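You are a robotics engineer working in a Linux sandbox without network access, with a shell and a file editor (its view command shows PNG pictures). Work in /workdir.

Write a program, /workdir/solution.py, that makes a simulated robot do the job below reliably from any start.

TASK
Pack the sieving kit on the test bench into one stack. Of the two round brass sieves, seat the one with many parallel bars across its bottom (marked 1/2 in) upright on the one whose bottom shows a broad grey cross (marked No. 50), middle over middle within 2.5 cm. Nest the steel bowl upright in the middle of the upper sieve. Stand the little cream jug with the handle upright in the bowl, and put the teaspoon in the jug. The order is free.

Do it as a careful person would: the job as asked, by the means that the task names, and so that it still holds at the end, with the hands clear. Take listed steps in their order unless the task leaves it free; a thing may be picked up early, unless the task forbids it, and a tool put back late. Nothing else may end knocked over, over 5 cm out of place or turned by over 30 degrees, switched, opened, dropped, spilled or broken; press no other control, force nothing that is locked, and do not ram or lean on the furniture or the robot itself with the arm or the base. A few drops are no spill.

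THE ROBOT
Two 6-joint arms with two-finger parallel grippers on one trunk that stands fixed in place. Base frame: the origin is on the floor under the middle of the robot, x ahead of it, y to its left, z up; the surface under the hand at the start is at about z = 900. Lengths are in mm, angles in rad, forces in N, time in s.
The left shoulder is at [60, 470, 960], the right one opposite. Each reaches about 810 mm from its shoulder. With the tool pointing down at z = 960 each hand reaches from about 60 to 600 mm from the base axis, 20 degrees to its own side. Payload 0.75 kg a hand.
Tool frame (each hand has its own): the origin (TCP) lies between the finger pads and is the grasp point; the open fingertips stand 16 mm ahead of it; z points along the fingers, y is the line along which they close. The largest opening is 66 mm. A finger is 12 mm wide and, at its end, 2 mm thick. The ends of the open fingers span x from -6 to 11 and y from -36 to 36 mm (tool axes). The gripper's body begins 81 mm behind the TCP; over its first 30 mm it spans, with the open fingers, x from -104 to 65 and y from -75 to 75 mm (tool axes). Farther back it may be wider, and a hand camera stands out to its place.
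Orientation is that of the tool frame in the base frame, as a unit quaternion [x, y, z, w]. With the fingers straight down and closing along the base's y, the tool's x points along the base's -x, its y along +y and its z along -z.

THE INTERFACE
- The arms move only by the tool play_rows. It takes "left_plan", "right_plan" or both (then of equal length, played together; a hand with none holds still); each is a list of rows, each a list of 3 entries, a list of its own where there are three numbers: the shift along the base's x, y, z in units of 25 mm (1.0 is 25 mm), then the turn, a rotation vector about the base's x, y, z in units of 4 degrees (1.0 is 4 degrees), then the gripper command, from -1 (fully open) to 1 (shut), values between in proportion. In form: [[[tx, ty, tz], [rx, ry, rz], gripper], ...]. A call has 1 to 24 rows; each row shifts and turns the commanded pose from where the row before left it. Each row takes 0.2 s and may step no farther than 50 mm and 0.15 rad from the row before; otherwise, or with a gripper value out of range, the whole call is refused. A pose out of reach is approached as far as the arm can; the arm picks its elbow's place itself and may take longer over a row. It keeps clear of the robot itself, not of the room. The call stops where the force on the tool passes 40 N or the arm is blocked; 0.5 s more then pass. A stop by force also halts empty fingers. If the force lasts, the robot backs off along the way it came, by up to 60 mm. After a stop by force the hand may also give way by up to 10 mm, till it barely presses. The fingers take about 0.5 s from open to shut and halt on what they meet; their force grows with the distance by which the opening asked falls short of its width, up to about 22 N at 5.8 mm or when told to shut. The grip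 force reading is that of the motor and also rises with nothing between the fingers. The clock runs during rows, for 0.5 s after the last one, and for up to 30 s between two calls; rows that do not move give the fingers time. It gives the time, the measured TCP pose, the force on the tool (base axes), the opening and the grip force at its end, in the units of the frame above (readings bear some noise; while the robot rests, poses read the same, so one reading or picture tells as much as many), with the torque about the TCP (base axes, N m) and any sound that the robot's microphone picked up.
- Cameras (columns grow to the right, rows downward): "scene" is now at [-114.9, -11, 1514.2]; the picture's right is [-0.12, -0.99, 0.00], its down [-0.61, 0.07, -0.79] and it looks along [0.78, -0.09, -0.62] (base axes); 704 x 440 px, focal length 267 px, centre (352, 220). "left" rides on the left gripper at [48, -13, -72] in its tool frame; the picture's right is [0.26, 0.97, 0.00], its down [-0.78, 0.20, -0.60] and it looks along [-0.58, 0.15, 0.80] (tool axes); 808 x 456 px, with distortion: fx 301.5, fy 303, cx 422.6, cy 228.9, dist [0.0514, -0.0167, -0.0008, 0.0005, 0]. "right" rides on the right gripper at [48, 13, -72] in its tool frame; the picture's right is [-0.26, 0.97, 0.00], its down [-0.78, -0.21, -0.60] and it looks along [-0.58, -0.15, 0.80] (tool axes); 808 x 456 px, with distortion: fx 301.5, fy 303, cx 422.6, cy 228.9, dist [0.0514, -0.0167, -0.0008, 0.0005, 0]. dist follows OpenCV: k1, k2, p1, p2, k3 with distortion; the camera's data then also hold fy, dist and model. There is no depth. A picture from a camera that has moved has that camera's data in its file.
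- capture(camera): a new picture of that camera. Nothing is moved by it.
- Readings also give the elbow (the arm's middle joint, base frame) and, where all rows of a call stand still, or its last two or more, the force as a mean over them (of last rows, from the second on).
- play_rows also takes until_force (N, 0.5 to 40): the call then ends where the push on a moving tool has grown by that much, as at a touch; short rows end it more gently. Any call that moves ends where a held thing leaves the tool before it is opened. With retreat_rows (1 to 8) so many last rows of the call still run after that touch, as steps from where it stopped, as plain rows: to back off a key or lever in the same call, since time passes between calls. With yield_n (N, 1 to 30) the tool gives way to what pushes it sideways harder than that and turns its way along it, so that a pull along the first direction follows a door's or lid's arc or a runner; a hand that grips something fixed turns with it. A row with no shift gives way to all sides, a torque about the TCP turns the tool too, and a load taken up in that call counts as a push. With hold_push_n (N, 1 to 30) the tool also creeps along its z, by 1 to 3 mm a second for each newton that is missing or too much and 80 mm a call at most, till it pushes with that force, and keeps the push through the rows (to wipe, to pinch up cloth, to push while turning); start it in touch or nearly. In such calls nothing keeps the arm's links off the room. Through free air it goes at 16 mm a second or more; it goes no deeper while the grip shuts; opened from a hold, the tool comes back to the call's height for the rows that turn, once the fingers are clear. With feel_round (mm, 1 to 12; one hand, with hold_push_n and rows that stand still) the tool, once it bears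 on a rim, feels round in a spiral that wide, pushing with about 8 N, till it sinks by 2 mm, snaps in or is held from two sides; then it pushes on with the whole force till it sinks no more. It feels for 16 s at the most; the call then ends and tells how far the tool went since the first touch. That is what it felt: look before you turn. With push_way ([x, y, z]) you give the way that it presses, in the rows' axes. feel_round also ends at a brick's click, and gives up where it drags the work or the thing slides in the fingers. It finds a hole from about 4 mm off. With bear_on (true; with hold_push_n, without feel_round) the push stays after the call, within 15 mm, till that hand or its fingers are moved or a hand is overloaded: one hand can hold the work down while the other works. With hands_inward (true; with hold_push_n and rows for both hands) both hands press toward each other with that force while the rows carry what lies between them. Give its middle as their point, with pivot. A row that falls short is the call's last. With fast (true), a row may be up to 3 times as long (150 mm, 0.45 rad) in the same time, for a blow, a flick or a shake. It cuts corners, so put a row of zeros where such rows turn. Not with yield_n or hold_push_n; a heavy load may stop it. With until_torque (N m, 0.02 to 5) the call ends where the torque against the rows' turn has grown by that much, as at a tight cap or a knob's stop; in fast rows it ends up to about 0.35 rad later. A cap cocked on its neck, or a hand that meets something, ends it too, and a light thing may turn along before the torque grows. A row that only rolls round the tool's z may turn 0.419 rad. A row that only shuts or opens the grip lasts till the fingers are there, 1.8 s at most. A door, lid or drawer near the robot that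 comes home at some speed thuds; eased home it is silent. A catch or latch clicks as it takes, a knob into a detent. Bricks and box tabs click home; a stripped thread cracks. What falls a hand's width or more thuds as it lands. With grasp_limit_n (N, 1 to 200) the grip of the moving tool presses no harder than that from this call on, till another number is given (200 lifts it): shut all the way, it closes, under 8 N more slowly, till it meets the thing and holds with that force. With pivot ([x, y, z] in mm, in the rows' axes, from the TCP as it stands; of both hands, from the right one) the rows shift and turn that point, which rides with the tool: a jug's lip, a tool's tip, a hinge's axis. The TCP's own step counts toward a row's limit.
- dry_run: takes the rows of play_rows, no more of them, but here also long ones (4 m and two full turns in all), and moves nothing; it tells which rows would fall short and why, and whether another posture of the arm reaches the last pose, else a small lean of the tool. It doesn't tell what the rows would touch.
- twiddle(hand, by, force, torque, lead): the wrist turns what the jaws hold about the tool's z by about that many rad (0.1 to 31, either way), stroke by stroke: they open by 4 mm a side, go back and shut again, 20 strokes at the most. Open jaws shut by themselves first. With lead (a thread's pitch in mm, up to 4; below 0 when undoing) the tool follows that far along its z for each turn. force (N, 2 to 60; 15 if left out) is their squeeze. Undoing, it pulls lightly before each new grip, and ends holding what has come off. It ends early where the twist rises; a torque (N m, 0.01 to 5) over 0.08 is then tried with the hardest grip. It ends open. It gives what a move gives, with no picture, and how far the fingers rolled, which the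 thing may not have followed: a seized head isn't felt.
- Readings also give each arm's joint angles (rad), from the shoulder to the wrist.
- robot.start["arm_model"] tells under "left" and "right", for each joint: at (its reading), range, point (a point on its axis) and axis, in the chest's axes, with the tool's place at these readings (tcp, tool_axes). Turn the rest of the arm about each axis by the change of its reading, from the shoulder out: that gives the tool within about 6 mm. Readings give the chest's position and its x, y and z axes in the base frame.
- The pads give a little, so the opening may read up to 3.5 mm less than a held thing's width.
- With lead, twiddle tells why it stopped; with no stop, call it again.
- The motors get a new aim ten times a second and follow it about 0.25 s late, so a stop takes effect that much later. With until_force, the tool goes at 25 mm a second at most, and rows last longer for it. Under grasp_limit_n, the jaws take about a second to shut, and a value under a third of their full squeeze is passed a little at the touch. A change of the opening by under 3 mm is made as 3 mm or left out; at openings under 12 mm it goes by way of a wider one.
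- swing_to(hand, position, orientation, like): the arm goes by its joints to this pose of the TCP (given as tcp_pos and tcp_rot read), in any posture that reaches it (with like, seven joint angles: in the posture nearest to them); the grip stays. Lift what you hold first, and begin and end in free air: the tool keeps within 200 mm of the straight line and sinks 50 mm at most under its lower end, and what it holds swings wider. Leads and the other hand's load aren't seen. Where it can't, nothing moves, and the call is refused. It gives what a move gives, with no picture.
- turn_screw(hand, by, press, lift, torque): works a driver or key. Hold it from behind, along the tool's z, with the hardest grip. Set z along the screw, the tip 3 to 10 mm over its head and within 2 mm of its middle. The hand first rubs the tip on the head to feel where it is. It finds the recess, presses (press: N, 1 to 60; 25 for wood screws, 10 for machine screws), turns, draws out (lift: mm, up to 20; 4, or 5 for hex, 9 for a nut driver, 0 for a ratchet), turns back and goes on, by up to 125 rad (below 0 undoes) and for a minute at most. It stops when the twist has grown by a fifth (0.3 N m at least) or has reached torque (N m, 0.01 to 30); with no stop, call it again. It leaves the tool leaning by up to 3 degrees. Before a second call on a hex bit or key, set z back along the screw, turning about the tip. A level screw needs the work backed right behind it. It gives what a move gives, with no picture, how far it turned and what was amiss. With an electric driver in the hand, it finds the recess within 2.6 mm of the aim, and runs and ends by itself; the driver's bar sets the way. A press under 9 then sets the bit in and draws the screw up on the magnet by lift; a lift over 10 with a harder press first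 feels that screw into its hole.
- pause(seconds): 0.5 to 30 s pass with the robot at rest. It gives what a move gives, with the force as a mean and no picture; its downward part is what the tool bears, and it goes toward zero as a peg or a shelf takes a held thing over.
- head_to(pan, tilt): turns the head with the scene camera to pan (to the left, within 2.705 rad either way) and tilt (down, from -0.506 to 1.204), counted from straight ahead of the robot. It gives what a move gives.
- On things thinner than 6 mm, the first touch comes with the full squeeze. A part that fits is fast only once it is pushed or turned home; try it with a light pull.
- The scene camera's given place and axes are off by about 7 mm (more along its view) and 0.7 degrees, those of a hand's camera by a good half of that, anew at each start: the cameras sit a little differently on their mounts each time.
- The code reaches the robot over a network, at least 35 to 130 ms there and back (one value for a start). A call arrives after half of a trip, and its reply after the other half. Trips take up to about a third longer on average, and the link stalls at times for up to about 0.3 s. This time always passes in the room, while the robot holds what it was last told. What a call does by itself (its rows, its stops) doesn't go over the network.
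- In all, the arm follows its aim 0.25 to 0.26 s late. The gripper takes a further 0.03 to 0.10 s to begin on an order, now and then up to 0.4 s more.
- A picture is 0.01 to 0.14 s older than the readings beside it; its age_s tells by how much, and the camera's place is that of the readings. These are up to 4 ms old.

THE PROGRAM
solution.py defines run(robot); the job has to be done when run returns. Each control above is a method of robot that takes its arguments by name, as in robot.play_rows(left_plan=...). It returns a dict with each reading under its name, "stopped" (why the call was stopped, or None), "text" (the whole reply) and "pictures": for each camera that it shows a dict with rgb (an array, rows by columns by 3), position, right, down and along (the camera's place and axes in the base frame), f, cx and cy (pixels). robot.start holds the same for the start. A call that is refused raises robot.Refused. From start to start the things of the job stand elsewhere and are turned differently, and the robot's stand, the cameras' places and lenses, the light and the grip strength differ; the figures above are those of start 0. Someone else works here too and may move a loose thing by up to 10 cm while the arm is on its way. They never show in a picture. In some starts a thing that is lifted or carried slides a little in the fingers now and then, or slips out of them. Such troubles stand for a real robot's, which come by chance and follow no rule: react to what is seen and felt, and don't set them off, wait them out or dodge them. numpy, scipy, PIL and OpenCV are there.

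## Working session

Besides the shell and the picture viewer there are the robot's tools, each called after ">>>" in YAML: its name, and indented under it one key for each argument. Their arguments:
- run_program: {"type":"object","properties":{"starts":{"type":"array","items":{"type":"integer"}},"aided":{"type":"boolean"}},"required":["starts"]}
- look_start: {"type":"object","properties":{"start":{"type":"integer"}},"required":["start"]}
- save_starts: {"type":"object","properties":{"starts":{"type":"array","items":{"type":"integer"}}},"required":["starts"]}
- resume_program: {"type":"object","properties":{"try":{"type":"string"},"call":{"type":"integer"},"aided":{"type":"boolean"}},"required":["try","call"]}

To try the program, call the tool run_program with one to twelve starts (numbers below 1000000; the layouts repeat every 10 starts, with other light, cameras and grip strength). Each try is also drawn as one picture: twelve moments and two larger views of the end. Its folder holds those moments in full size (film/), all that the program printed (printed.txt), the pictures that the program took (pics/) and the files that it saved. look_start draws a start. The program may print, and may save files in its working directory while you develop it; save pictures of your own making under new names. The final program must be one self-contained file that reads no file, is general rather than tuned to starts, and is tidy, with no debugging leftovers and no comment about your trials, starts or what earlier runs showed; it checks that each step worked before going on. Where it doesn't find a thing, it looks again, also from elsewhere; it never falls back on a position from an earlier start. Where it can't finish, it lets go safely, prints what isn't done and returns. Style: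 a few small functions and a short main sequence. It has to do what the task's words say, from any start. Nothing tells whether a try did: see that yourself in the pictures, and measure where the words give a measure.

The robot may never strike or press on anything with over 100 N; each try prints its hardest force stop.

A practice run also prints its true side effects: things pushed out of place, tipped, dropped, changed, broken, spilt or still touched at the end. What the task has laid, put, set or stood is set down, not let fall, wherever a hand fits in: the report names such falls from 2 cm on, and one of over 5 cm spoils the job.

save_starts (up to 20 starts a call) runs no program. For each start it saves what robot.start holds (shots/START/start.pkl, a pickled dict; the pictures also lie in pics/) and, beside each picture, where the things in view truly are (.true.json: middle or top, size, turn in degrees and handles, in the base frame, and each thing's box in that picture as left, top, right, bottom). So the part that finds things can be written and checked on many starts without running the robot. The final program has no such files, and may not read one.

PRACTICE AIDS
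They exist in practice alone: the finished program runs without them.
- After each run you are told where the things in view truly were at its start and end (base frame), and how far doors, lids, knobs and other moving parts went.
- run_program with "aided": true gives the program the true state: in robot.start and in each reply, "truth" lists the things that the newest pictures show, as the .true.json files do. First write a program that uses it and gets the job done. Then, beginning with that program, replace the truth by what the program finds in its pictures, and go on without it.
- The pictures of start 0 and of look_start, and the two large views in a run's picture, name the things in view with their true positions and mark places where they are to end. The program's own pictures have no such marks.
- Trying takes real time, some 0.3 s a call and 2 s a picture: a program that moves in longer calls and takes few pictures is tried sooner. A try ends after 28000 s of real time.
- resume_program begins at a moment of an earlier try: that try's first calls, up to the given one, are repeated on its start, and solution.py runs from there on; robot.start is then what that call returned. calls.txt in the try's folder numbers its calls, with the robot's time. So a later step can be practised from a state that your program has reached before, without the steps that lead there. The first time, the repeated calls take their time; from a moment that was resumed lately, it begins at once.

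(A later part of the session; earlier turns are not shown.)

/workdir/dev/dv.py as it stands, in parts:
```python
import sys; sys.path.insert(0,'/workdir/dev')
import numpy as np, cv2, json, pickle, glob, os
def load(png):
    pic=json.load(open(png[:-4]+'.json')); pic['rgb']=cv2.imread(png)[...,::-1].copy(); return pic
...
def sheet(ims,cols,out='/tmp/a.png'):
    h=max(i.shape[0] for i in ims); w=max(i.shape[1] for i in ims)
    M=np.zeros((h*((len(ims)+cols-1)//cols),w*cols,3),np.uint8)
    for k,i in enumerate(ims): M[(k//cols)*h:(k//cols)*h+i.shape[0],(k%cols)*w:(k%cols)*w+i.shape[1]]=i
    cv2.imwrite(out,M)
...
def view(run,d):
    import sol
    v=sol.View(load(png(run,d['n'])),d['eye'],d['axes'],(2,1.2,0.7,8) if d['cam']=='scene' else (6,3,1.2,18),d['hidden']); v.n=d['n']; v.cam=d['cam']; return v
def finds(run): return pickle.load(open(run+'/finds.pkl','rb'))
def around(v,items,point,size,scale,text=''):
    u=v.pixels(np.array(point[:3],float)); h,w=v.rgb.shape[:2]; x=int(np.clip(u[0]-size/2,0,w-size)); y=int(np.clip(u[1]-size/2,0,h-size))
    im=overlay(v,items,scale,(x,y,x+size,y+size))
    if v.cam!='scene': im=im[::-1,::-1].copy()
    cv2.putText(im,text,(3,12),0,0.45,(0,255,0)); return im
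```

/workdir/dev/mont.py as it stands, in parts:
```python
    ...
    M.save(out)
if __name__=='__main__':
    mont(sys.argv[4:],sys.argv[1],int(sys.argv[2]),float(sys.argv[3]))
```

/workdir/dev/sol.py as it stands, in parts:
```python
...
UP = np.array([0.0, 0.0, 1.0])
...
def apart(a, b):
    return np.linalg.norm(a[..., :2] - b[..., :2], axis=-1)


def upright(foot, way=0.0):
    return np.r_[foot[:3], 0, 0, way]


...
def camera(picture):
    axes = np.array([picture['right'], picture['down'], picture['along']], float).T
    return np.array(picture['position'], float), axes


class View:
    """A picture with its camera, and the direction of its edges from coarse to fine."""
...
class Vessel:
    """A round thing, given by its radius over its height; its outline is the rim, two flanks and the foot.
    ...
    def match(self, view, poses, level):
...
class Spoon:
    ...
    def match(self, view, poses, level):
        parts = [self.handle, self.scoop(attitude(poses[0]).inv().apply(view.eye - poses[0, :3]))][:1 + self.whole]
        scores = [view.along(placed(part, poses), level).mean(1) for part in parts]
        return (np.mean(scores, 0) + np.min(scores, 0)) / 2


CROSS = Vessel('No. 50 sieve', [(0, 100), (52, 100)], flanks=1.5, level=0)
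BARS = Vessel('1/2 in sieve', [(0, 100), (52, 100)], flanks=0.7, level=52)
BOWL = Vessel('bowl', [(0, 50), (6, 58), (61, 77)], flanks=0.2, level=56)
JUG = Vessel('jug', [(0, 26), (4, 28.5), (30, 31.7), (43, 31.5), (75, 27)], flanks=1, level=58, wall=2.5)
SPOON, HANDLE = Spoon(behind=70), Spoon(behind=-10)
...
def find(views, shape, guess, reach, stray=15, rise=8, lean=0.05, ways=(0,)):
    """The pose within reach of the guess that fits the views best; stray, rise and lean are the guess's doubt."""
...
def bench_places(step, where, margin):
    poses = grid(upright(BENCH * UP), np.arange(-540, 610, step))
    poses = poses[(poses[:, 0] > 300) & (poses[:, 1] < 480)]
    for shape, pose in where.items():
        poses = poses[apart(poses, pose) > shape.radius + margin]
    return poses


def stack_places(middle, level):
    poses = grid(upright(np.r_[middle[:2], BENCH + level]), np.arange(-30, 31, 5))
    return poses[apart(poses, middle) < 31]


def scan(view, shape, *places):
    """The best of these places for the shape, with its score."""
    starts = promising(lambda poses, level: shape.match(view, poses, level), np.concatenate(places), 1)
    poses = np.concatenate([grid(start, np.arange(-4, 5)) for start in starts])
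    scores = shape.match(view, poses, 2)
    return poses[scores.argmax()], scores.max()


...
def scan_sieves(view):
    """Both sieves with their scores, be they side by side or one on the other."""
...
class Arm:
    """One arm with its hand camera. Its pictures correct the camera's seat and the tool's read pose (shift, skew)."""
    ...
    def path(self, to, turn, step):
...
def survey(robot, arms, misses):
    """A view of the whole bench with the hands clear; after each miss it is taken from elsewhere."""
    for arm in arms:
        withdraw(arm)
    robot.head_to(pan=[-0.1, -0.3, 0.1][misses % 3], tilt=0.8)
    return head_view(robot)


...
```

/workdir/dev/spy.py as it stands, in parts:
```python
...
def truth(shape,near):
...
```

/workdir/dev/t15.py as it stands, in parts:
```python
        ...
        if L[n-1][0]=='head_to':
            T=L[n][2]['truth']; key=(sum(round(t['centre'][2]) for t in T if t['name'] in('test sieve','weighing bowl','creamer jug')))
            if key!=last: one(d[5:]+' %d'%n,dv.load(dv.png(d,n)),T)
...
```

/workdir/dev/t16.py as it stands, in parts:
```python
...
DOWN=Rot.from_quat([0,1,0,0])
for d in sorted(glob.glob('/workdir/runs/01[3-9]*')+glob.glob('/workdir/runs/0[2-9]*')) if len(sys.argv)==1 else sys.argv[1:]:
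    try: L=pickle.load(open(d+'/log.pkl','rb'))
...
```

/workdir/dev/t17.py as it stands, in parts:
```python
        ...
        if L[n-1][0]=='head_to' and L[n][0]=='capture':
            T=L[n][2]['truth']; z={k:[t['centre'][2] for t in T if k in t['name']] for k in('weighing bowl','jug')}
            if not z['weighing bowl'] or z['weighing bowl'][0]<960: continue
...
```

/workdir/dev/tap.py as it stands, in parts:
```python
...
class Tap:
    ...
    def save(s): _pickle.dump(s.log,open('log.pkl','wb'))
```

```bash
cd /workdir; cat > /tmp/v.py <<'E'
import sys; sys.path.insert(0,'/workdir/dev')
import dv,cv2,numpy as np,sol
sol.BOWL.least=-1
ims=[]
for r,n in (('018_start7',108),('016_start1',97),('017_start2',97)):
    r='/workdir/runs/'+r
    f=[f for f in dv.finds(r) if f['views'][0]['n']==n and f['shape']=='bowl'][0]
    V=[dv.view(r,v) for v in f['views']]
    p=sol.find(V,sol.BOWL,f['guess'],**dict(f['k'],lean=0.1,stray=15,rise=10))
    ims.append(dv.around(V[0],[(sol.BOWL,p),(sol.BOWL,f['pose'])],p[:3]+[0,0,10],130,3))
    ims.append(dv.around(V[1],[(sol.BOWL,p),(sol.BOWL,f['pose'])],p[:3]+[0,0,10],300,1.3))
dv.sheet(ims[::2]+ims[1::2],3)
E
python3 /tmp/v.py
```

```text
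(no output)
```

View /tmp/a.png

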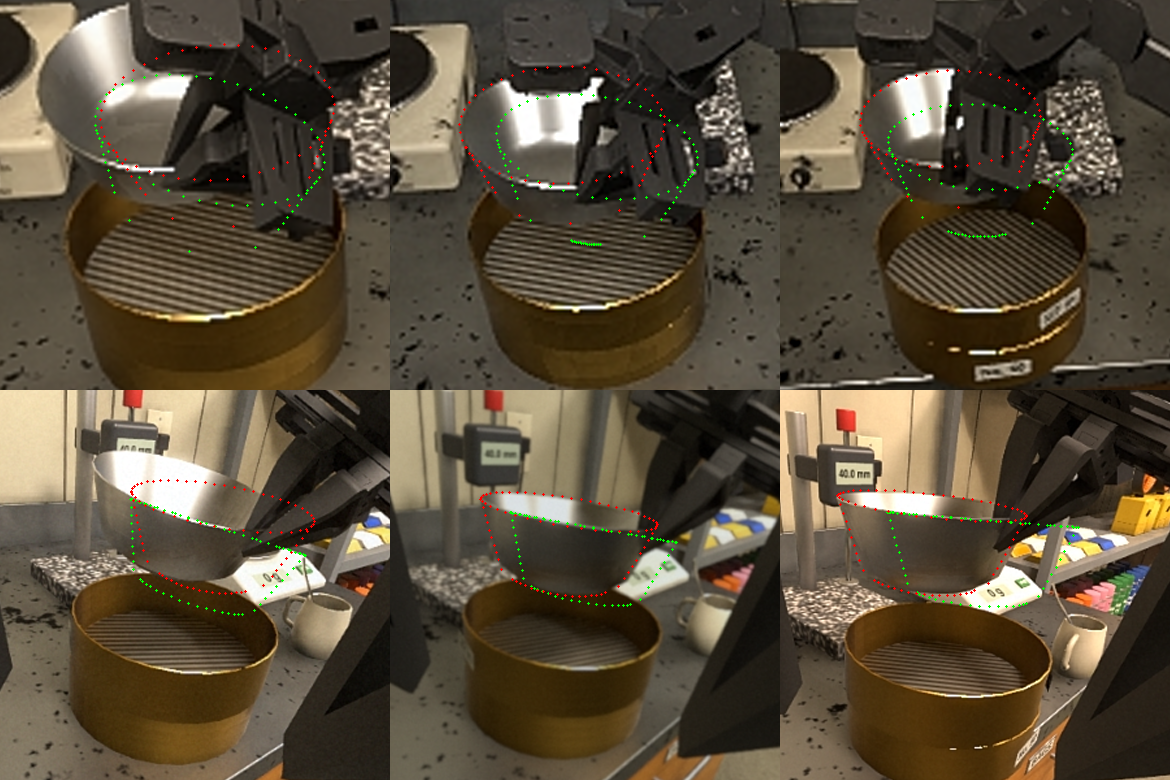

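```bash
cd /workdir; cat > dev/t18.py <<'E'
"""held-vessel finds again, with other doubts"""
import sys,numpy as np,time
sys.path.insert(0,'/workdir/dev'); import dv,sol
sh={s.name:s for s in(sol.CROSS,sol.BARS,sol.BOWL,sol.JUG,sol.SPOON)}
key=sys.argv[1]; KS=[eval('dict(%s)'%k) for k in sys.argv[2].split(';')]; lo,hi=eval(sys.argv[3])
for d in sys.argv[4:]:
    try: F=dv.finds(d)
    except Exception: continue
    prev=None
    for i,f in enumerate(F):
        if f['kind']!='find' or key not in f['shape'] or len(f['views'])<2 or f['k']['reach']>100: continue
        b=F[i-1]; off=b['pose'][:3]-b['truth'][0]
        if not lo<=f['truth'][0][2]-b['truth'][0][2]<hi: continue
        if prev is not None and f['views'][0]['n']-prev[0]<9 and np.linalg.norm(f['truth'][0]-prev[1])<14: prev=(f['views'][0]['n'],prev[1]); continue
        prev=(f['views'][0]['n'],f['truth'][0])
        V=[dv.view(d,v) for v in f['views']]; s=sh[f['shape']]; s.least=-1; t=f['truth'][0]+off; out=[]
        for K in KS:
            K=dict(K); fl=s.flanks; s.flanks=K.pop('flanks',fl); sol.MODE=K.pop('mode',0); k=dict(f['k'],**K); k.pop('ways',0)
            p=sol.find(V,s,f['guess'],**k); e=p[:3]-t
            out.append('| %s %d %s%s'%(e.round().astype(int),np.degrees(np.hypot(*p[3:5])),[round(100*float(s.match(v,p[None],2)[0])) for v in V],' BAD'*int(np.linalg.norm(e)>15))); s.flanks=fl
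        print(d[5:8]+d[-1],V[0].n,(f['guess'][:3]-t).round().astype(int),f['truth'][1]['tilt'],*out)
E
python3 dev/t18.py bowl "lean=0.1,stray=15,rise=10,flanks=0.6;lean=0.1,stray=15,rise=10,flanks=1.2;lean=0.1,stray=15,rise=10,flanks=2" 70,200 runs/01[6-8]* | sed 's/  */ /g; s/\[ /[/g'
```

```text
0161 97 [3 -15 0] 5 | [1 2 3] 3 [25, 46] | [1 2 3] 3 [24, 47] | [0 2 4] 3 [24, 46]
0163 114 [-8 4 -9] 4 | [0 4 2] 3 [31, 34] | [0 4 3] 4 [34, 32] | [-1 4 3] 4 [36, 34]
0172 97 [-16 -22 2] 2 | [5 1 1] 1 [28, 34] | [3 1 1] 1 [26, 35] | [2 1 2] 1 [28, 35]
0177 236 [-15 -38 2] 8 | [-18 -35 -3] 1 [20, 8] BAD | [-24 -36 0] 3 [20, 8] BAD | [-24 -36 1] 3 [21, 9] BAD
0177 288 [-15 -34 -1] 6 | [4 4 2] 4 [20, 16] | [4 3 1] 4 [23, 15] | [6 7 5] 8 [36, 17]
0178 148 [21 3 4] 6 | [2 1 2] 4 [17, 44] | [1 0 3] 4 [17, 44] | [1 1 3] 5 [18, 44]
0179 95 [5 -1 1] 2 | [-3 -2 1] 1 [28, 40] | [-3 -2 2] 1 [27, 41] | [-1 -1 2] 1 [25, 44]
0184 212 [-2 0 -8] 7 | [5 -2 1] 7 [16, 47] | [6 -2 1] 7 [19, 48] | [6 -2 1] 7 [20, 49]
0185 103 [5 9 9] 1 | [0 -7 1] 1 [24, 43] | [6 -8 0] 3 [17, 54] | [3 -6 1] 2 [19, 54]
0186 118 [2 6 1] 1 | [1 -1 1] 0 [35, 48] | [0 -1 2] 0 [32, 48] | [-1 -1 2] 0 [31, 47]
0187 108 [1 -17 -15] 10 | [11 7 5] 12 [31, 34] | [11 6 5] 12 [29, 36] | [11 6 5] 12 [28, 36]
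0187 115 [3 -16 -15] 9 | [12 7 4] 10 [27, 37] | [14 5 7] 13 [34, 35] BAD | [13 5 7] 12 [35, 37] BAD
0187 162 [7 -17 -16] 12 | [14 6 6] 14 [28, 34] BAD | [8 5 4] 12 [19, 43] | [7 5 4] 11 [20, 44]
0187 216 [4 -14 -12] 9 | [11 7 4] 11 [41, 36] | [11 7 4] 11 [38, 37] | [10 7 4] 11 [36, 37]
0188 106 [-11 5 1] 4 | [-26 -22 -8] 13 [20, 47] BAD | [3 -1 3] 3 [8, 49] | [2 0 3] 3 [8, 50]
```

```bash
cd /workdir; cat > dev/t19.py <<'E'
"""bowl scores (true place / best phantom) in head surveys for some flank weights"""
import sys,pickle,glob,json,numpy as np
sys.path.insert(0,'/workdir/dev'); import dv,sol,spy
from sol import *
class R: pass
spy.R=R
def one(tag,pic,T):
    R.truth=T; v=View(pic,*camera(pic),(2,1.2,0.7,8)); w={s:f[0] for s,f in zip((CROSS,BARS),scan_sieves(v))}
    off=w[CROSS][:3]-spy.truth(CROSS,w[CROSS])[0]; t=spy.truth(BOWL,w[CROSS])[0]+off; t[2]-=off[2]; out=[]
    P=bench_places(5,w,50)
    for fl in(0.2,0.6,1.2):
        BOWL.flanks=fl; a=scan(v,BOWL,stack_places(t,t[2]-900)); b=scan(v,BOWL,P[apart(P,t)>50]); out+=[a[1],b[1]]
    return [t[2]>930]+out
A=[]
for n in range(0,40,2):
    T=json.load(open('shots/%d/pics/000_scene.true.json'%(n+n//20))); T=T['things'] if isinstance(T,dict) else T
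    A.append(one(n,dv.load('shots/%d/pics/000_scene.png'%(n+n//20)),T))
for d in sys.argv[1:]:
    try: L=pickle.load(open(d+'/log.pkl','rb'))
    except Exception: continue
    ns=[n for n in range(1,len(L)) if L[n-1][0]=='head_to' and L[n][0]=='capture']
    for n in(ns[0],ns[-1]): A.append(one(d,dv.load(dv.png(d,n)),L[n][2]['truth']))
A=np.array(A,float)
for s in(0,1):
    B=A[A[:,0]==s,1:]; print('stack' if s else 'bench',len(B))
    for k in(0,2,4): print('  true min %.2f med %.2f phantom max %.2f margins'%(B[:,k].min(),np.median(B[:,k]),B[:,k+1].max()),np.sort(B[:,k]-B[:,k+1])[:6].round(2))
E
python3 dev/t19.py runs/01[6-8]*
```

```text
bench 34
  true min 0.36 med 0.55 phantom max 0.39 margins [0.   0.   0.02 0.05 0.07 0.08]
  true min 0.32 med 0.53 phantom max 0.38 margins [-0.06 -0.01  0.02  0.02  0.04  0.05]
  true min 0.28 med 0.51 phantom max 0.42 margins [-0.11 -0.08 -0.02 -0.02 -0.    0.01]
stack 10
  true min 0.39 med 0.65 phantom max 0.40 margins [0.   0.09 0.22 0.31 0.32 0.33]
  true min 0.38 med 0.63 phantom max 0.40 margins [-0.    0.07  0.2   0.29  0.3   0.33]
  true min 0.36 med 0.60 phantom max 0.39 margins [-0.    0.06  0.18  0.23  0.26  0.27]
```

```bash
cd /workdir; cat > dev/cases.py <<'E'
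"""collects head surveys (saved starts + logged) with truth into one cache"""
import sys,pickle,glob,json,numpy as np,os
sys.path.insert(0,'/workdir/dev'); import dv,sol,spy
from sol import *
class R: pass
spy.R=R
def cases():
    for d in sorted(glob.glob('/workdir/shots/*'),key=lambda d:int(d.split('/')[-1])):
        T=json.load(open(d+'/pics/000_scene.true.json')); T=T['things'] if isinstance(T,dict) else T
        yield 'S'+d.split('/')[-1],d+'/pics/000_scene.png',T
    for d in sorted(glob.glob('/workdir/runs/01[5-9]*')+glob.glob('/workdir/runs/0[2-9]*')):
        try: L=pickle.load(open(d+'/log.pkl','rb'))
        except Exception: continue
        last=None
        for n in range(1,len(L)):
            if L[n-1][0]=='head_to' and L[n][0]=='capture' and L[n][2].get('truth'):
                T=L[n][2]['truth']; key=(L[n-1][1]['pan'],[round(t['centre'][2]/20) for t in T if t['name'] in('test sieve','weighing bowl','creamer jug')])
                if key!=last: yield d[-10:].replace('_start','.').split('/')[-1]+'#%d'%n,dv.png(d,n),T
                last=key
def view(png): pic=dv.load(png); return View(pic,*camera(pic),(2,1.2,0.7,8))
def truths(T,w):
    """true feet in the head's frame"""
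    R.truth=T; off=w[CROSS][:3]-spy.truth(CROSS,w[CROSS])[0]; off[2]=0
    return {s:(spy.truth(s,w[CROSS]) or [np.zeros(3)])[0]+off for s in(BOWL,JUG,SPOON)}
if __name__=='__main__':
    C=[]
    for tag,png,T in cases():
        v=view(png); w={s:f[0] for s,f in zip((CROSS,BARS),scan_sieves(v))}; C.append((tag,png,T,w[CROSS],w[BARS]))
    pickle.dump(C,open('/workdir/dev/cases.pkl','wb')); print(len(C))
E
time python3 dev/cases.py
cat > dev/t19.py <<'E'
import sys; sys.path.insert(0,'/workdir/dev')
from cases import *
ims=[]; M=[]
for tag,png,T,c,b in pickle.load(open('/workdir/dev/cases.pkl','rb')):
    v=view(png); w={CROSS:c,BARS:b}; t=truths(T,w)
    for s in(BOWL,JUG):
        if not t[s][2]: continue
        P=bench_places(5,w,s.radius-25); a=scan(v,s,stack_places(t[s],s.level if t[s][2]>930 else 0)); p=scan(v,s,P[apart(P,t[s])>50]); M.append((a[1]-p[1],tag,s,a,p,png))
M.sort(key=lambda m:m[0])
for m,tag,s,a,p,png in M[:24]: print(tag,s.name,'%.2f %.2f'%(a[1],p[1]),a[0][:3],p[0][:2])
for m,tag,s,a,p,png in [m for m in M if m[2] is BOWL][:8]: ims.append(dv.around(view(png),[(s,a[0]),(s,p[0])],(a[0]+p[0])/2+upright(50*UP),130,2.8,tag))
dv.sheet(ims,4)
E
time python3 dev/t19.py
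```

```text
131
S24 bowl 0.23 0.34 [ 581. -275.  900.] [526. 467.]
018.4#261 jug 0.49 0.51 [489.16073703  32.82827058 958.        ] [609.  42.]
S34 bowl 0.30 0.31 [ 559. -300.  900.] [ 587. -228.]
S19 bowl 0.45 0.45 [ 468. -420.  900.] [ 596. -313.]
016.0#407 bowl 0.36 0.36 [ 455. -296.  900.] [ 532. -290.]
S0 bowl 0.38 0.37 [ 453. -295.  900.] [609. 319.]
018.7#265 bowl 0.40 0.39 [504.  57. 956.] [ 609. -290.]
018.7#232 bowl 0.41 0.40 [502.  56. 956.] [ 609. -290.]
016.0#254 bowl 0.40 0.38 [ 458. -297.  900.] [435. 463.]
S14 bowl 0.37 0.35 [ 561. -293.  900.] [ 524. -529.]
016.0#368 bowl 0.40 0.37 [ 457. -297.  900.] [435. 463.]
016.0#290 bowl 0.38 0.35 [ 455. -296.  900.] [ 532. -290.]
017.9#174 jug 0.56 0.53 [488.16073703 -14.17172942 958.        ] [609. -11.]
016.0#309 bowl 0.36 0.32 [ 458. -296.  900.] [ 535. -290.]
016.0#83 bowl 0.39 0.35 [ 455. -297.  900.] [ 531. -290.]
016.0#202 bowl 0.40 0.35 [ 454. -297.  900.] [ 532. -290.]
016.0#4 bowl 0.40 0.35 [ 455. -297.  900.] [ 532. -290.]
015.0#4 bowl 0.40 0.35 [ 455. -297.  900.] [ 532. -290.]
S22 bowl 0.45 0.39 [ 448. -395.  900.] [ 598. -332.]
016.0#347 bowl 0.41 0.35 [ 455. -297.  900.] [ 532. -291.]
S4 bowl 0.36 0.29 [ 543. -284.  900.] [ 516. -524.]
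018.7#144 bowl 0.48 0.41 [ 492. -394.  900.] [ 609. -289.]
016.0#102 bowl 0.39 0.32 [ 458. -297.  900.] [ 535. -291.]
017.8#282 jug 0.59 0.51 [408.23549923 -19.39517009 958.        ] [520. -19.]
real	0m55.551s
user	0m54.309s
sys	0m1.761s
Traceback (most recent call last):
  File "/workdir/dev/t19.py", line 11, in <module>
    for m,tag,s,a,p,png in [m for m in M if m[2] is BOWL][:8]: ims.append(dv.around(view(png),[(s,a[0]),(s,p[0])],(a[0]+p[0])/2+upright(50*UP),130,2.8,tag))
                                                                          ~~~~~~~~~^^^^^^^^^^^^^^^^^^^^^^^^^^^^^^^^^^^^^^^^^^^^^^^^^^^^^^^^^^^^^^^^^^^^^^^^
  File "/workdir/dev/dv.py", line 39, in around
    if v.cam!='scene': im=im[::-1,::-1].copy()
       ^^^^^
AttributeError: 'View' object has no attribute 'cam'

real	0m38.535s
user	0m38.066s
sys	0m1.067s
```

View /tmp/a.png

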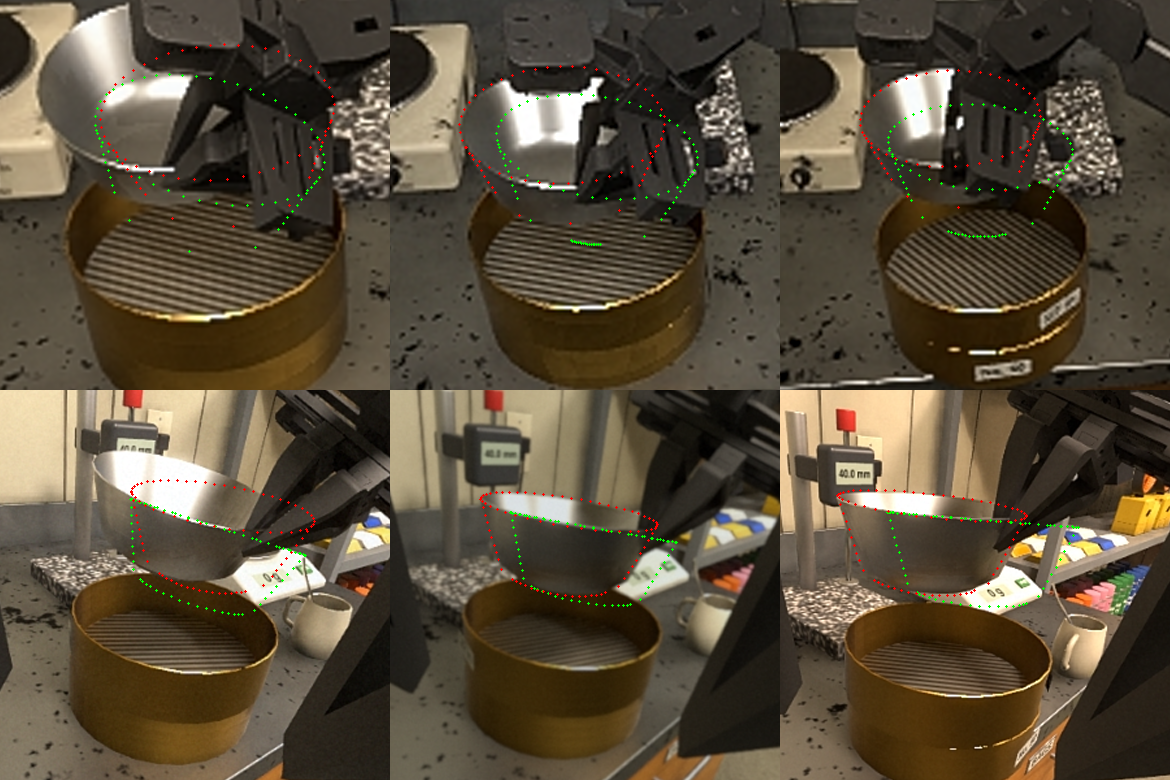

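```bash
cd /workdir; sed -i "s/if v.cam!='scene': im/if getattr(v,'cam','scene')!='scene': im/" dev/dv.py; sed -i 's/^for m,tag,s,a,p,png in M\[:24\].*//; s/\[m for m in M if m\[2\] is BOWL\]\[:8\]/[m for m in M if m[2] is BOWL and m[1] in "S24 S34 S19 S0 016.0#407 018.7#265 S14 S22".split()]/; s/(a\[0\]+p\[0\])\/2+upright(50\*UP),130,2.8/a[0]+upright(70*UP),100,3.6/' dev/t19.py; python3 dev/t19.py
```

```text
(no output)
```

View /tmp/a.png

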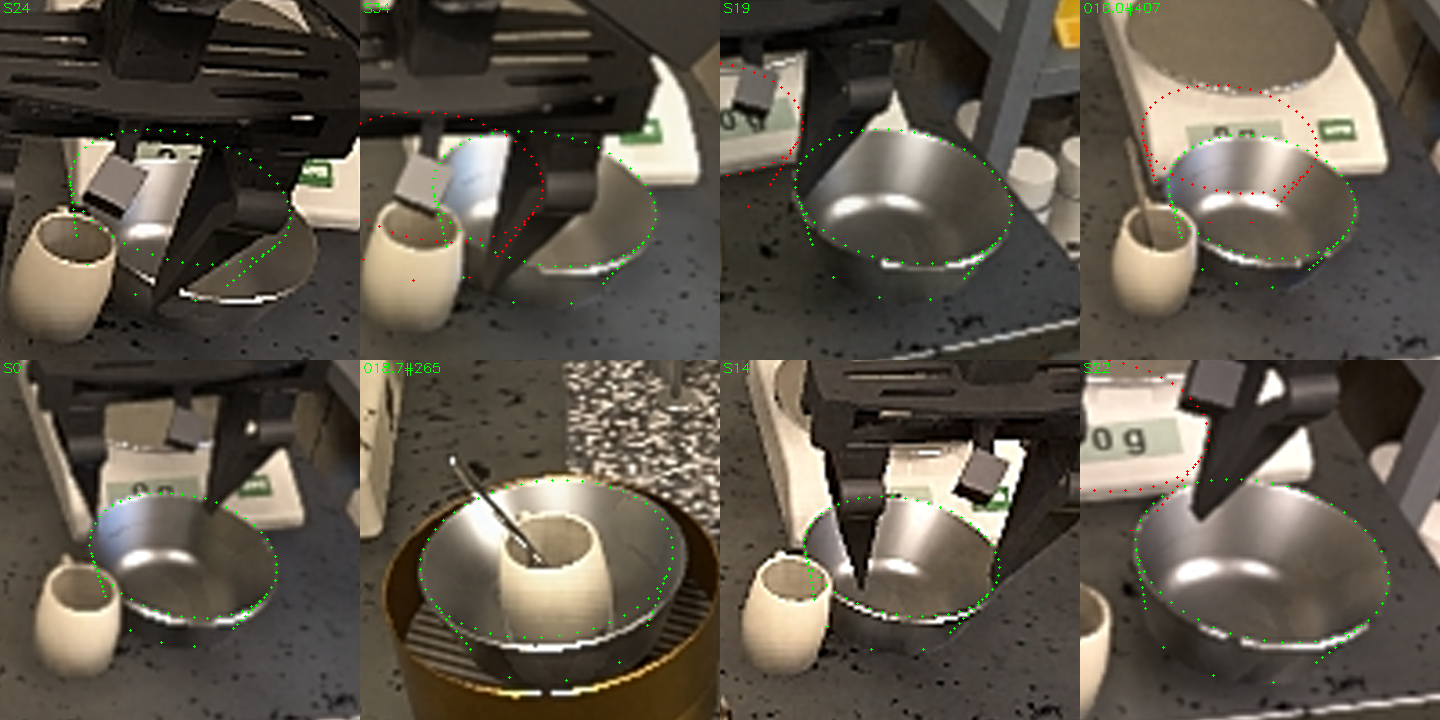

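```bash
cd /workdir; cat > dev/t20.py <<'E'
import sys; sys.path.insert(0,'/workdir/dev')
from cases import *
M=[]; rs=(76,77,78,79,80,81)
seen=set()
for tag,png,T,c,b in pickle.load(open('/workdir/dev/cases.pkl','rb')):
    if tag[0]=='S' and int(tag[1:])%10 in(0,3,4): continue
    w={CROSS:c,BARS:b}; t=truths(T,w); key=(tag.split('#')[0],t[BOWL][2]>930)
    if key in seen: continue
    seen.add(key); v=view(png); row=[]
    for r in rs:
        s=Vessel('bowl',[(0,50),(6,58),(61,r)],0.2,56)
        a=scan(v,s,stack_places(t[BOWL],s.level if t[BOWL][2]>930 else 0)); row.append(a[1])
    M.append(row); 
    if max(row)-row[1]>0.1 or row[1]<0.45: print(tag,np.round(row,2))
M=np.array(M); print(len(M),M.mean(0).round(2),M.min(0).round(2),np.bincount(M.argmax(1)),np.sort(M.max(1))[:5].round(2))
E
time python3 dev/t20.py
```

```text
S7 [0.35 0.42 0.48 0.52 0.52 0.5 ]
S19 [0.43 0.45 0.46 0.47 0.48 0.47]
S22 [0.42 0.45 0.48 0.5  0.5  0.46]
S29 [0.39 0.43 0.46 0.48 0.48 0.46]
015.0#4 [0.38 0.4  0.41 0.4  0.39 0.38]
015.0#124 [0.44 0.51 0.57 0.61 0.64 0.65]
016.0#4 [0.38 0.4  0.41 0.4  0.39 0.38]
016.3#4 [0.38 0.44 0.46 0.46 0.45 0.41]
016.3#131 [0.5  0.58 0.65 0.7  0.7  0.67]
017.2#113 [0.45 0.54 0.6  0.66 0.69 0.7 ]
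017.7#4 [0.43 0.52 0.59 0.63 0.65 0.63]
018.7#4 [0.43 0.5  0.57 0.61 0.63 0.64]
018.7#232 [0.38 0.41 0.52 0.61 0.68 0.72]
52 [0.55 0.58 0.59 0.59 0.57 0.54] [0.35 0.4  0.41 0.4  0.37 0.32] [ 7  9 20  2  8  6] [0.41 0.41 0.46 0.48 0.48]
real	0m4.949s
user	0m5.075s
sys	0m0.076s
```

```bash
cd /workdir; cat dev/wrap.py; cat > solution.py <<'E'
import sys; sys.path.insert(0,'/workdir/dev')
import sol
from tap import Tap
def run(robot):
    R=Tap(robot,False); readings=dict(R.start)
    arms=[sol.Arm(R,n,readings) for n in('left','right')]
    for m in range(2): sol.survey(R,arms,m)
    R.save()
E
```

```text
import sys; sys.path.insert(0,'/workdir/dev')
import spy
def run(robot): spy.run(robot)
```

>>> run_program:
  starts: [100,110,120,103,113,123,104,114]
  aided: true

```text
start 100: the program ran to its end; ended at 6 s after 6 calls; force stops 0; side effects: none; picture: runs/019_start100/film.png
truly, at the start (base frame, mm): test sieve middle [447.0, 255.0, 926.0], turned 179.0 degrees; test sieve middle [450.0, 13.0, 926.0], turned 0.0 degrees; weighing bowl middle [445.0, -297.0, 930.0], turned 0.0 degrees; creamer jug middle [412.0, -200.0, 937.0], turned 0.0 degrees; teaspoon middle [410.0, -115.0, 907.0], turned 0.0 degrees; pan of damp stone middle [410.0, 490.0, 952.0], turned -87.0 degrees; pan of damp stone middle [410.0, 490.0, 917.0], turned -90.0 degrees; tin of asphalt binder middle [410.0, 660.0, 927.0], turned 0.0 degrees; sample cup middle [560.0, 490.0, 955.0], turned 0.0 degrees; asphalt core middle [410.0, 770.0, 931.0], turned 0.0 degrees; bench balance tare key middle [549.0, -405.0, 938.0], slid to -0.0 (shut 0.0, open 3.0); sample oven door middle [495.0, 823.0, 1137.0], turned to 0.0 degrees (shut 0.0, open 110.0); gauge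 plunger middle [655.0, -50.0, 1093.0], slid to -0.0 (shut 0.0, open 75.0); hot plate dial middle [584.0, 235.0, 939.0], turned to 0.0 degrees (shut 0.0, open 140.0)
truly, at the end (base frame, mm): test sieve middle [447.0, 255.0, 926.0], turned 179.0 degrees; test sieve middle [450.0, 13.0, 926.0], turned 0.0 degrees; weighing bowl middle [445.0, -297.0, 930.0], turned 0.0 degrees; creamer jug middle [412.0, -200.0, 937.0], turned 0.0 degrees; teaspoon middle [410.0, -115.0, 907.0], turned 0.0 degrees; pan of damp stone middle [410.0, 490.0, 952.0], turned -87.0 degrees; pan of damp stone middle [410.0, 490.0, 917.0], turned -90.0 degrees; tin of asphalt binder middle [410.0, 660.0, 927.0], turned 0.0 degrees; sample cup middle [560.0, 490.0, 955.0], turned 0.0 degrees; bench balance tare key middle [549.0, -405.0, 938.0], slid to -0.0 (shut 0.0, open 3.0); asphalt core middle [410.0, 770.0, 931.0], turned 0.0 degrees; sample oven door middle [495.0, 823.0, 1137.0], turned to 0.0 degrees (shut 0.0, open 110.0)
truly, parts that move: bench balance tare key slides from 0 (shut) to 3 (open) mm: -0 at the start, -0 to -0 on the way, -0 at the end; sample oven door turns from 0 (shut) to 110 (open) degrees: 0 at the start, 0 to 0 on the way, 0 at the end; gauge plunger slides from 0 (shut) to 75 (open) mm: -0 at the start, -0 to -0 on the way, -0 at the end; hot plate dial turns from 0 (shut) to 140 (open) degrees: 0 at the start, 0 to 0 on the way, 0 at the end

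start 110: the program ran to its end; ended at 6 s after 6 calls; force stops 0; side effects: none; picture: runs/019_start110/film.png
truly, at the start (base frame, mm): test sieve middle [447.0, 255.0, 926.0], turned 179.0 degrees; test sieve middle [450.0, 13.0, 926.0], turned 0.0 degrees; weighing bowl middle [445.0, -297.0, 930.0], turned 0.0 degrees; creamer jug middle [412.0, -200.0, 937.0], turned 0.0 degrees; teaspoon middle [410.0, -115.0, 907.0], turned 0.0 degrees; pan of damp stone middle [410.0, 490.0, 952.0], turned -87.0 degrees; pan of damp stone middle [410.0, 490.0, 917.0], turned -90.0 degrees; tin of asphalt binder middle [410.0, 660.0, 927.0], turned 0.0 degrees; sample cup middle [560.0, 490.0, 955.0], turned 0.0 degrees; sample oven power switch middle [506.0, 715.0, 957.0], turned to -12.0 degrees (shut -12.0, open 12.0); gauge plunger middle [655.0, -50.0, 1093.0], slid to -0.0 (shut 0.0, open 75.0); asphalt core middle [410.0, 770.0, 931.0], turned 0.0 degrees; bench balance tare key middle [549.0, -405.0, 938.0], slid to -0.0 (shut 0.0, open 3.0); sample oven door middle [495.0, 823.0, 1137.0], turned to 0.0 degrees (shut 0.0, open 110.0); hot plate dial middle [584.0, 235.0, 939.0], turned to 0.0 degrees (shut 0.0, open 140.0)
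truly, at the end (base frame, mm): test sieve middle [447.0, 255.0, 926.0], turned 179.0 degrees; test sieve middle [450.0, 13.0, 926.0], turned 0.0 degrees; weighing bowl middle [445.0, -297.0, 930.0], turned 0.0 degrees; creamer jug middle [412.0, -200.0, 937.0], turned 0.0 degrees; teaspoon middle [410.0, -115.0, 907.0], turned 0.0 degrees; pan of damp stone middle [410.0, 490.0, 952.0], turned -87.0 degrees; pan of damp stone middle [410.0, 490.0, 917.0], turned -90.0 degrees; tin of asphalt binder middle [410.0, 660.0, 927.0], turned 0.0 degrees; sample cup middle [560.0, 490.0, 955.0], turned 0.0 degrees; bench balance tare key middle [549.0, -405.0, 938.0], slid to -0.0 (shut 0.0, open 3.0); asphalt core middle [410.0, 770.0, 931.0], turned 0.0 degrees; sample oven door middle [495.0, 823.0, 1137.0], turned to 0.0 degrees (shut 0.0, open 110.0)
truly, parts that move: sample oven power switch turns from -12 (shut) to 12 (open) degrees: -12 at the start, -12 to -12 on the way, -12 at the end; gauge plunger slides from 0 (shut) to 75 (open) mm: -0 at the start, -0 to -0 on the way, -0 at the end; bench balance tare key slides from 0 (shut) to 3 (open) mm: -0 at the start, -0 to -0 on the way, -0 at the end; sample oven door turns from 0 (shut) to 110 (open) degrees: 0 at the start, 0 to 0 on the way, 0 at the end; hot plate dial turns from 0 (shut) to 140 (open) degrees: 0 at the start, 0 to 0 on the way, 0 at the end

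start 120: the program ran to its end; ended at 6 s after 6 calls; force stops 0; side effects: none; picture: runs/019_start120/film.png
truly, at the start (base frame, mm): test sieve middle [447.0, 255.0, 926.0], turned 179.0 degrees; test sieve middle [450.0, 13.0, 926.0], turned 0.0 degrees; weighing bowl middle [445.0, -297.0, 930.0], turned 0.0 degrees; creamer jug middle [412.0, -200.0, 937.0], turned 0.0 degrees; teaspoon middle [410.0, -115.0, 907.0], turned 0.0 degrees; pan of damp stone middle [410.0, 490.0, 952.0], turned -87.0 degrees; pan of damp stone middle [410.0, 490.0, 917.0], turned -90.0 degrees; tin of asphalt binder middle [410.0, 660.0, 927.0], turned 0.0 degrees; sample cup middle [560.0, 490.0, 955.0], turned 0.0 degrees; sample oven power switch middle [506.0, 715.0, 957.0], turned to -12.0 degrees (shut -12.0, open 12.0); gauge plunger middle [655.0, -50.0, 1093.0], slid to -0.0 (shut 0.0, open 75.0); asphalt core middle [410.0, 770.0, 931.0], turned 0.0 degrees; bench balance tare key middle [549.0, -405.0, 938.0], slid to -0.0 (shut 0.0, open 3.0); sample oven door middle [495.0, 823.0, 1137.0], turned to 0.0 degrees (shut 0.0, open 110.0); hot plate dial middle [584.0, 235.0, 939.0], turned to 0.0 degrees (shut 0.0, open 140.0)
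truly, at the end (base frame, mm): test sieve middle [447.0, 255.0, 926.0], turned 179.0 degrees; test sieve middle [450.0, 13.0, 926.0], turned 0.0 degrees; weighing bowl middle [445.0, -297.0, 930.0], turned 0.0 degrees; creamer jug middle [412.0, -200.0, 937.0], turned 0.0 degrees; teaspoon middle [410.0, -115.0, 907.0], turned 0.0 degrees; pan of damp stone middle [410.0, 490.0, 952.0], turned -87.0 degrees; pan of damp stone middle [410.0, 490.0, 917.0], turned -90.0 degrees; tin of asphalt binder middle [410.0, 660.0, 927.0], turned 0.0 degrees; sample cup middle [560.0, 490.0, 955.0], turned 0.0 degrees; bench balance tare key middle [549.0, -405.0, 938.0], slid to -0.0 (shut 0.0, open 3.0); asphalt core middle [410.0, 770.0, 931.0], turned 0.0 degrees; sample oven door middle [495.0, 823.0, 1137.0], turned to 0.0 degrees (shut 0.0, open 110.0)
truly, parts that move: sample oven power switch turns from -12 (shut) to 12 (open) degrees: -12 at the start, -12 to -12 on the way, -12 at the end; gauge plunger slides from 0 (shut) to 75 (open) mm: -0 at the start, -0 to -0 on the way, -0 at the end; bench balance tare key slides from 0 (shut) to 3 (open) mm: -0 at the start, -0 to -0 on the way, -0 at the end; sample oven door turns from 0 (shut) to 110 (open) degrees: 0 at the start, 0 to 0 on the way, 0 at the end; hot plate dial turns from 0 (shut) to 140 (open) degrees: 0 at the start, 0 to 0 on the way, 0 at the end

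start 103: the program ran to its end; ended at 6 s after 6 calls; force stops 0; side effects: none; picture: runs/019_start103/film.png
truly, at the start (base frame, mm): test sieve middle [451.0, 265.0, 926.0], turned -89.0 degrees; test sieve middle [401.0, 28.0, 926.0], turned 98.0 degrees; weighing bowl middle [445.0, -297.0, 930.0], turned 0.0 degrees; creamer jug middle [412.0, -200.0, 937.0], turned 0.0 degrees; teaspoon middle [427.0, -114.0, 907.0], turned -2.0 degrees; pan of damp stone middle [410.0, 490.0, 952.0], turned -87.0 degrees; pan of damp stone middle [410.0, 490.0, 917.0], turned -90.0 degrees; tin of asphalt binder middle [410.0, 660.0, 927.0], turned 0.0 degrees; sample cup middle [560.0, 490.0, 955.0], turned 0.0 degrees; asphalt core middle [410.0, 770.0, 931.0], turned 0.0 degrees; bench balance tare key middle [549.0, -405.0, 938.0], slid to -0.0 (shut 0.0, open 3.0); sample oven door middle [495.0, 823.0, 1137.0], turned to 0.0 degrees (shut 0.0, open 110.0); gauge plunger middle [655.0, -50.0, 1093.0], slid to -0.0 (shut 0.0, open 75.0); hot plate dial middle [584.0, 235.0, 939.0], turned to 0.0 degrees (shut 0.0, open 140.0)
truly, at the end (base frame, mm): test sieve middle [451.0, 265.0, 926.0], turned -89.0 degrees; test sieve middle [401.0, 28.0, 926.0], turned 98.0 degrees; weighing bowl middle [445.0, -297.0, 930.0], turned 0.0 degrees; creamer jug middle [412.0, -200.0, 937.0], turned 0.0 degrees; teaspoon middle [427.0, -114.0, 907.0], turned -2.0 degrees; pan of damp stone middle [410.0, 490.0, 952.0], turned -87.0 degrees; pan of damp stone middle [410.0, 490.0, 917.0], turned -90.0 degrees; tin of asphalt binder middle [410.0, 660.0, 927.0], turned 0.0 degrees; bench balance tare key middle [549.0, -405.0, 938.0], slid to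 -0.0 (shut 0.0, open 3.0); sample cup middle [560.0, 490.0, 955.0], turned 0.0 degrees; asphalt core middle [410.0, 770.0, 931.0], turned 0.0 degrees; sample oven door middle [495.0, 823.0, 1137.0], turned to 0.0 degrees (shut 0.0, open 110.0)
truly, parts that move: bench balance tare key slides from 0 (shut) to 3 (open) mm: -0 at the start, -0 to -0 on the way, -0 at the end; sample oven door turns from 0 (shut) to 110 (open) degrees: 0 at the start, 0 to 0 on the way, 0 at the end; gauge plunger slides from 0 (shut) to 75 (open) mm: -0 at the start, -0 to -0 on the way, -0 at the end; hot plate dial turns from 0 (shut) to 140 (open) degrees: 0 at the start, 0 to 0 on the way, 0 at the end

start 113: the program ran to its end; ended at 6 s after 6 calls; force stops 0; side effects: none; picture: runs/019_start113/film.png
truly, at the start (base frame, mm): test sieve middle [451.0, 265.0, 926.0], turned -89.0 degrees; test sieve middle [401.0, 28.0, 926.0], turned 98.0 degrees; weighing bowl middle [445.0, -297.0, 930.0], turned 0.0 degrees; creamer jug middle [412.0, -200.0, 937.0], turned 0.0 degrees; teaspoon middle [427.0, -114.0, 907.0], turned -2.0 degrees; pan of damp stone middle [410.0, 490.0, 952.0], turned -87.0 degrees; pan of damp stone middle [410.0, 490.0, 917.0], turned -90.0 degrees; tin of asphalt binder middle [410.0, 660.0, 927.0], turned 0.0 degrees; sample cup middle [560.0, 490.0, 955.0], turned 0.0 degrees; asphalt core middle [410.0, 770.0, 931.0], turned 0.0 degrees; gauge plunger middle [655.0, -50.0, 1093.0], slid to -0.0 (shut 0.0, open 75.0); bench balance tare key middle [549.0, -405.0, 938.0], slid to -0.0 (shut 0.0, open 3.0); sample oven door middle [495.0, 823.0, 1137.0], turned to 0.0 degrees (shut 0.0, open 110.0); hot plate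 dial middle [584.0, 235.0, 939.0], turned to 0.0 degrees (shut 0.0, open 140.0)
truly, at the end (base frame, mm): test sieve middle [451.0, 265.0, 926.0], turned -89.0 degrees; test sieve middle [401.0, 28.0, 926.0], turned 98.0 degrees; weighing bowl middle [445.0, -297.0, 930.0], turned 0.0 degrees; creamer jug middle [412.0, -200.0, 937.0], turned 0.0 degrees; teaspoon middle [427.0, -114.0, 907.0], turned -2.0 degrees; pan of damp stone middle [410.0, 490.0, 952.0], turned -87.0 degrees; pan of damp stone middle [410.0, 490.0, 917.0], turned -90.0 degrees; tin of asphalt binder middle [410.0, 660.0, 927.0], turned 0.0 degrees; sample cup middle [560.0, 490.0, 955.0], turned 0.0 degrees; bench balance tare key middle [549.0, -405.0, 938.0], slid to -0.0 (shut 0.0, open 3.0); asphalt core middle [410.0, 770.0, 931.0], turned 0.0 degrees; sample oven door middle [495.0, 823.0, 1137.0], turned to 0.0 degrees (shut 0.0, open 110.0)
truly, parts that move: gauge plunger slides from 0 (shut) to 75 (open) mm: -0 at the start, -0 to -0 on the way, -0 at the end; bench balance tare key slides from 0 (shut) to 3 (open) mm: -0 at the start, -0 to -0 on the way, -0 at the end; sample oven door turns from 0 (shut) to 110 (open) degrees: 0 at the start, 0 to 0 on the way, 0 at the end; hot plate dial turns from 0 (shut) to 140 (open) degrees: 0 at the start, 0 to 0 on the way, 0 at the end

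start 123: the program ran to its end; ended at 6 s after 6 calls; force stops 0; side effects: none; picture: runs/019_start123/film.png
truly, at the start (base frame, mm): test sieve middle [451.0, 265.0, 926.0], turned -89.0 degrees; test sieve middle [401.0, 28.0, 926.0], turned 98.0 degrees; weighing bowl middle [445.0, -297.0, 930.0], turned 0.0 degrees; creamer jug middle [412.0, -200.0, 937.0], turned 0.0 degrees; teaspoon middle [427.0, -114.0, 907.0], turned -2.0 degrees; pan of damp stone middle [410.0, 490.0, 952.0], turned -87.0 degrees; pan of damp stone middle [410.0, 490.0, 917.0], turned -90.0 degrees; tin of asphalt binder middle [410.0, 660.0, 927.0], turned 0.0 degrees; sample cup middle [560.0, 490.0, 955.0], turned 0.0 degrees; sample oven power switch middle [506.0, 715.0, 957.0], turned to -12.0 degrees (shut -12.0, open 12.0); asphalt core middle [410.0, 770.0, 931.0], turned 0.0 degrees; bench balance tare key middle [549.0, -405.0, 938.0], slid to -0.0 (shut 0.0, open 3.0); sample oven door middle [495.0, 823.0, 1137.0], turned to 0.0 degrees (shut 0.0, open 110.0); gauge plunger middle [655.0, -50.0, 1093.0], slid to -0.0 (shut 0.0, open 75.0); hot plate dial middle [584.0, 235.0, 939.0], turned to 0.0 degrees (shut 0.0, open 140.0)
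truly, at the end (base frame, mm): test sieve middle [451.0, 265.0, 926.0], turned -89.0 degrees; test sieve middle [401.0, 28.0, 926.0], turned 98.0 degrees; weighing bowl middle [445.0, -297.0, 930.0], turned 0.0 degrees; creamer jug middle [412.0, -200.0, 937.0], turned 0.0 degrees; teaspoon middle [427.0, -114.0, 907.0], turned -2.0 degrees; pan of damp stone middle [410.0, 490.0, 952.0], turned -87.0 degrees; pan of damp stone middle [410.0, 490.0, 917.0], turned -90.0 degrees; tin of asphalt binder middle [410.0, 660.0, 927.0], turned 0.0 degrees; sample cup middle [560.0, 490.0, 955.0], turned 0.0 degrees; bench balance tare key middle [549.0, -405.0, 938.0], slid to -0.0 (shut 0.0, open 3.0); asphalt core middle [410.0, 770.0, 931.0], turned 0.0 degrees; sample oven door middle [495.0, 823.0, 1137.0], turned to 0.0 degrees (shut 0.0, open 110.0)
truly, parts that move: sample oven power switch turns from -12 (shut) to 12 (open) degrees: -12 at the start, -12 to -12 on the way, -12 at the end; bench balance tare key slides from 0 (shut) to 3 (open) mm: -0 at the start, -0 to -0 on the way, -0 at the end; sample oven door turns from 0 (shut) to 110 (open) degrees: 0 at the start, 0 to 0 on the way, 0 at the end; gauge plunger slides from 0 (shut) to 75 (open) mm: -0 at the start, -0 to -0 on the way, -0 at the end; hot plate dial turns from 0 (shut) to 140 (open) degrees: 0 at the start, 0 to 0 on the way, 0 at the end

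start 104: the program ran to its end; ended at 7 s after 6 calls; force stops 0; side effects: none; picture: runs/019_start104/film.png
truly, at the start (base frame, mm): test sieve middle [530.0, 260.0, 926.0], turned 0.0 degrees; test sieve middle [496.0, 23.0, 926.0], turned -87.0 degrees; weighing bowl middle [545.0, -297.0, 930.0], turned 0.0 degrees; creamer jug middle [512.0, -200.0, 937.0], turned 0.0 degrees; teaspoon middle [469.0, -138.0, 907.0], turned 180.0 degrees
truly, at the end (base frame, mm): test sieve middle [530.0, 260.0, 926.0], turned 0.0 degrees; test sieve middle [496.0, 23.0, 926.0], turned -87.0 degrees; weighing bowl middle [545.0, -297.0, 930.0], turned 0.0 degrees; creamer jug middle [512.0, -200.0, 937.0], turned 0.0 degrees; teaspoon middle [469.0, -138.0, 907.0], turned 180.0 degrees; pan of damp stone middle [510.0, 490.0, 952.0], turned -87.0 degrees; pan of damp stone middle [510.0, 490.0, 917.0], turned -90.0 degrees; tin of asphalt binder middle [510.0, 660.0, 927.0], turned 0.0 degrees

start 114: the program ran to its end; ended at 6 s after 6 calls; force stops 0; side effects: none; picture: runs/019_start114/film.png
truly, at the start (base frame, mm): test sieve middle [530.0, 260.0, 926.0], turned 0.0 degrees; test sieve middle [496.0, 23.0, 926.0], turned -87.0 degrees; weighing bowl middle [545.0, -297.0, 930.0], turned 0.0 degrees; creamer jug middle [512.0, -200.0, 937.0], turned 0.0 degrees; teaspoon middle [469.0, -138.0, 907.0], turned 180.0 degrees; pan of damp stone middle [510.0, 490.0, 952.0], turned -87.0 degrees; pan of damp stone middle [510.0, 490.0, 917.0], turned -90.0 degrees; tin of asphalt binder middle [510.0, 660.0, 927.0], turned 0.0 degrees; sample cup middle [660.0, 490.0, 955.0], turned 0.0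 degrees; asphalt core middle [510.0, 770.0, 931.0], turned 0.0 degrees; sample oven power switch middle [606.0, 715.0, 957.0], turned to -12.0 degrees (shut -12.0, open 12.0)
truly, at the end (base frame, mm): test sieve middle [530.0, 260.0, 926.0], turned 0.0 degrees; test sieve middle [496.0, 23.0, 926.0], turned -87.0 degrees; weighing bowl middle [545.0, -297.0, 930.0], turned 0.0 degrees; creamer jug middle [512.0, -200.0, 937.0], turned 0.0 degrees; teaspoon middle [469.0, -138.0, 907.0], turned 180.0 degrees; pan of damp stone middle [510.0, 490.0, 952.0], turned -87.0 degrees; pan of damp stone middle [510.0, 490.0, 917.0], turned -90.0 degrees; tin of asphalt binder middle [510.0, 660.0, 927.0], turned 0.0 degrees
truly, parts that move: sample oven power switch turns from -12 (shut) to 12 (open) degrees: -12 at the start, -12 to -12 on the way, -12 at the end
```

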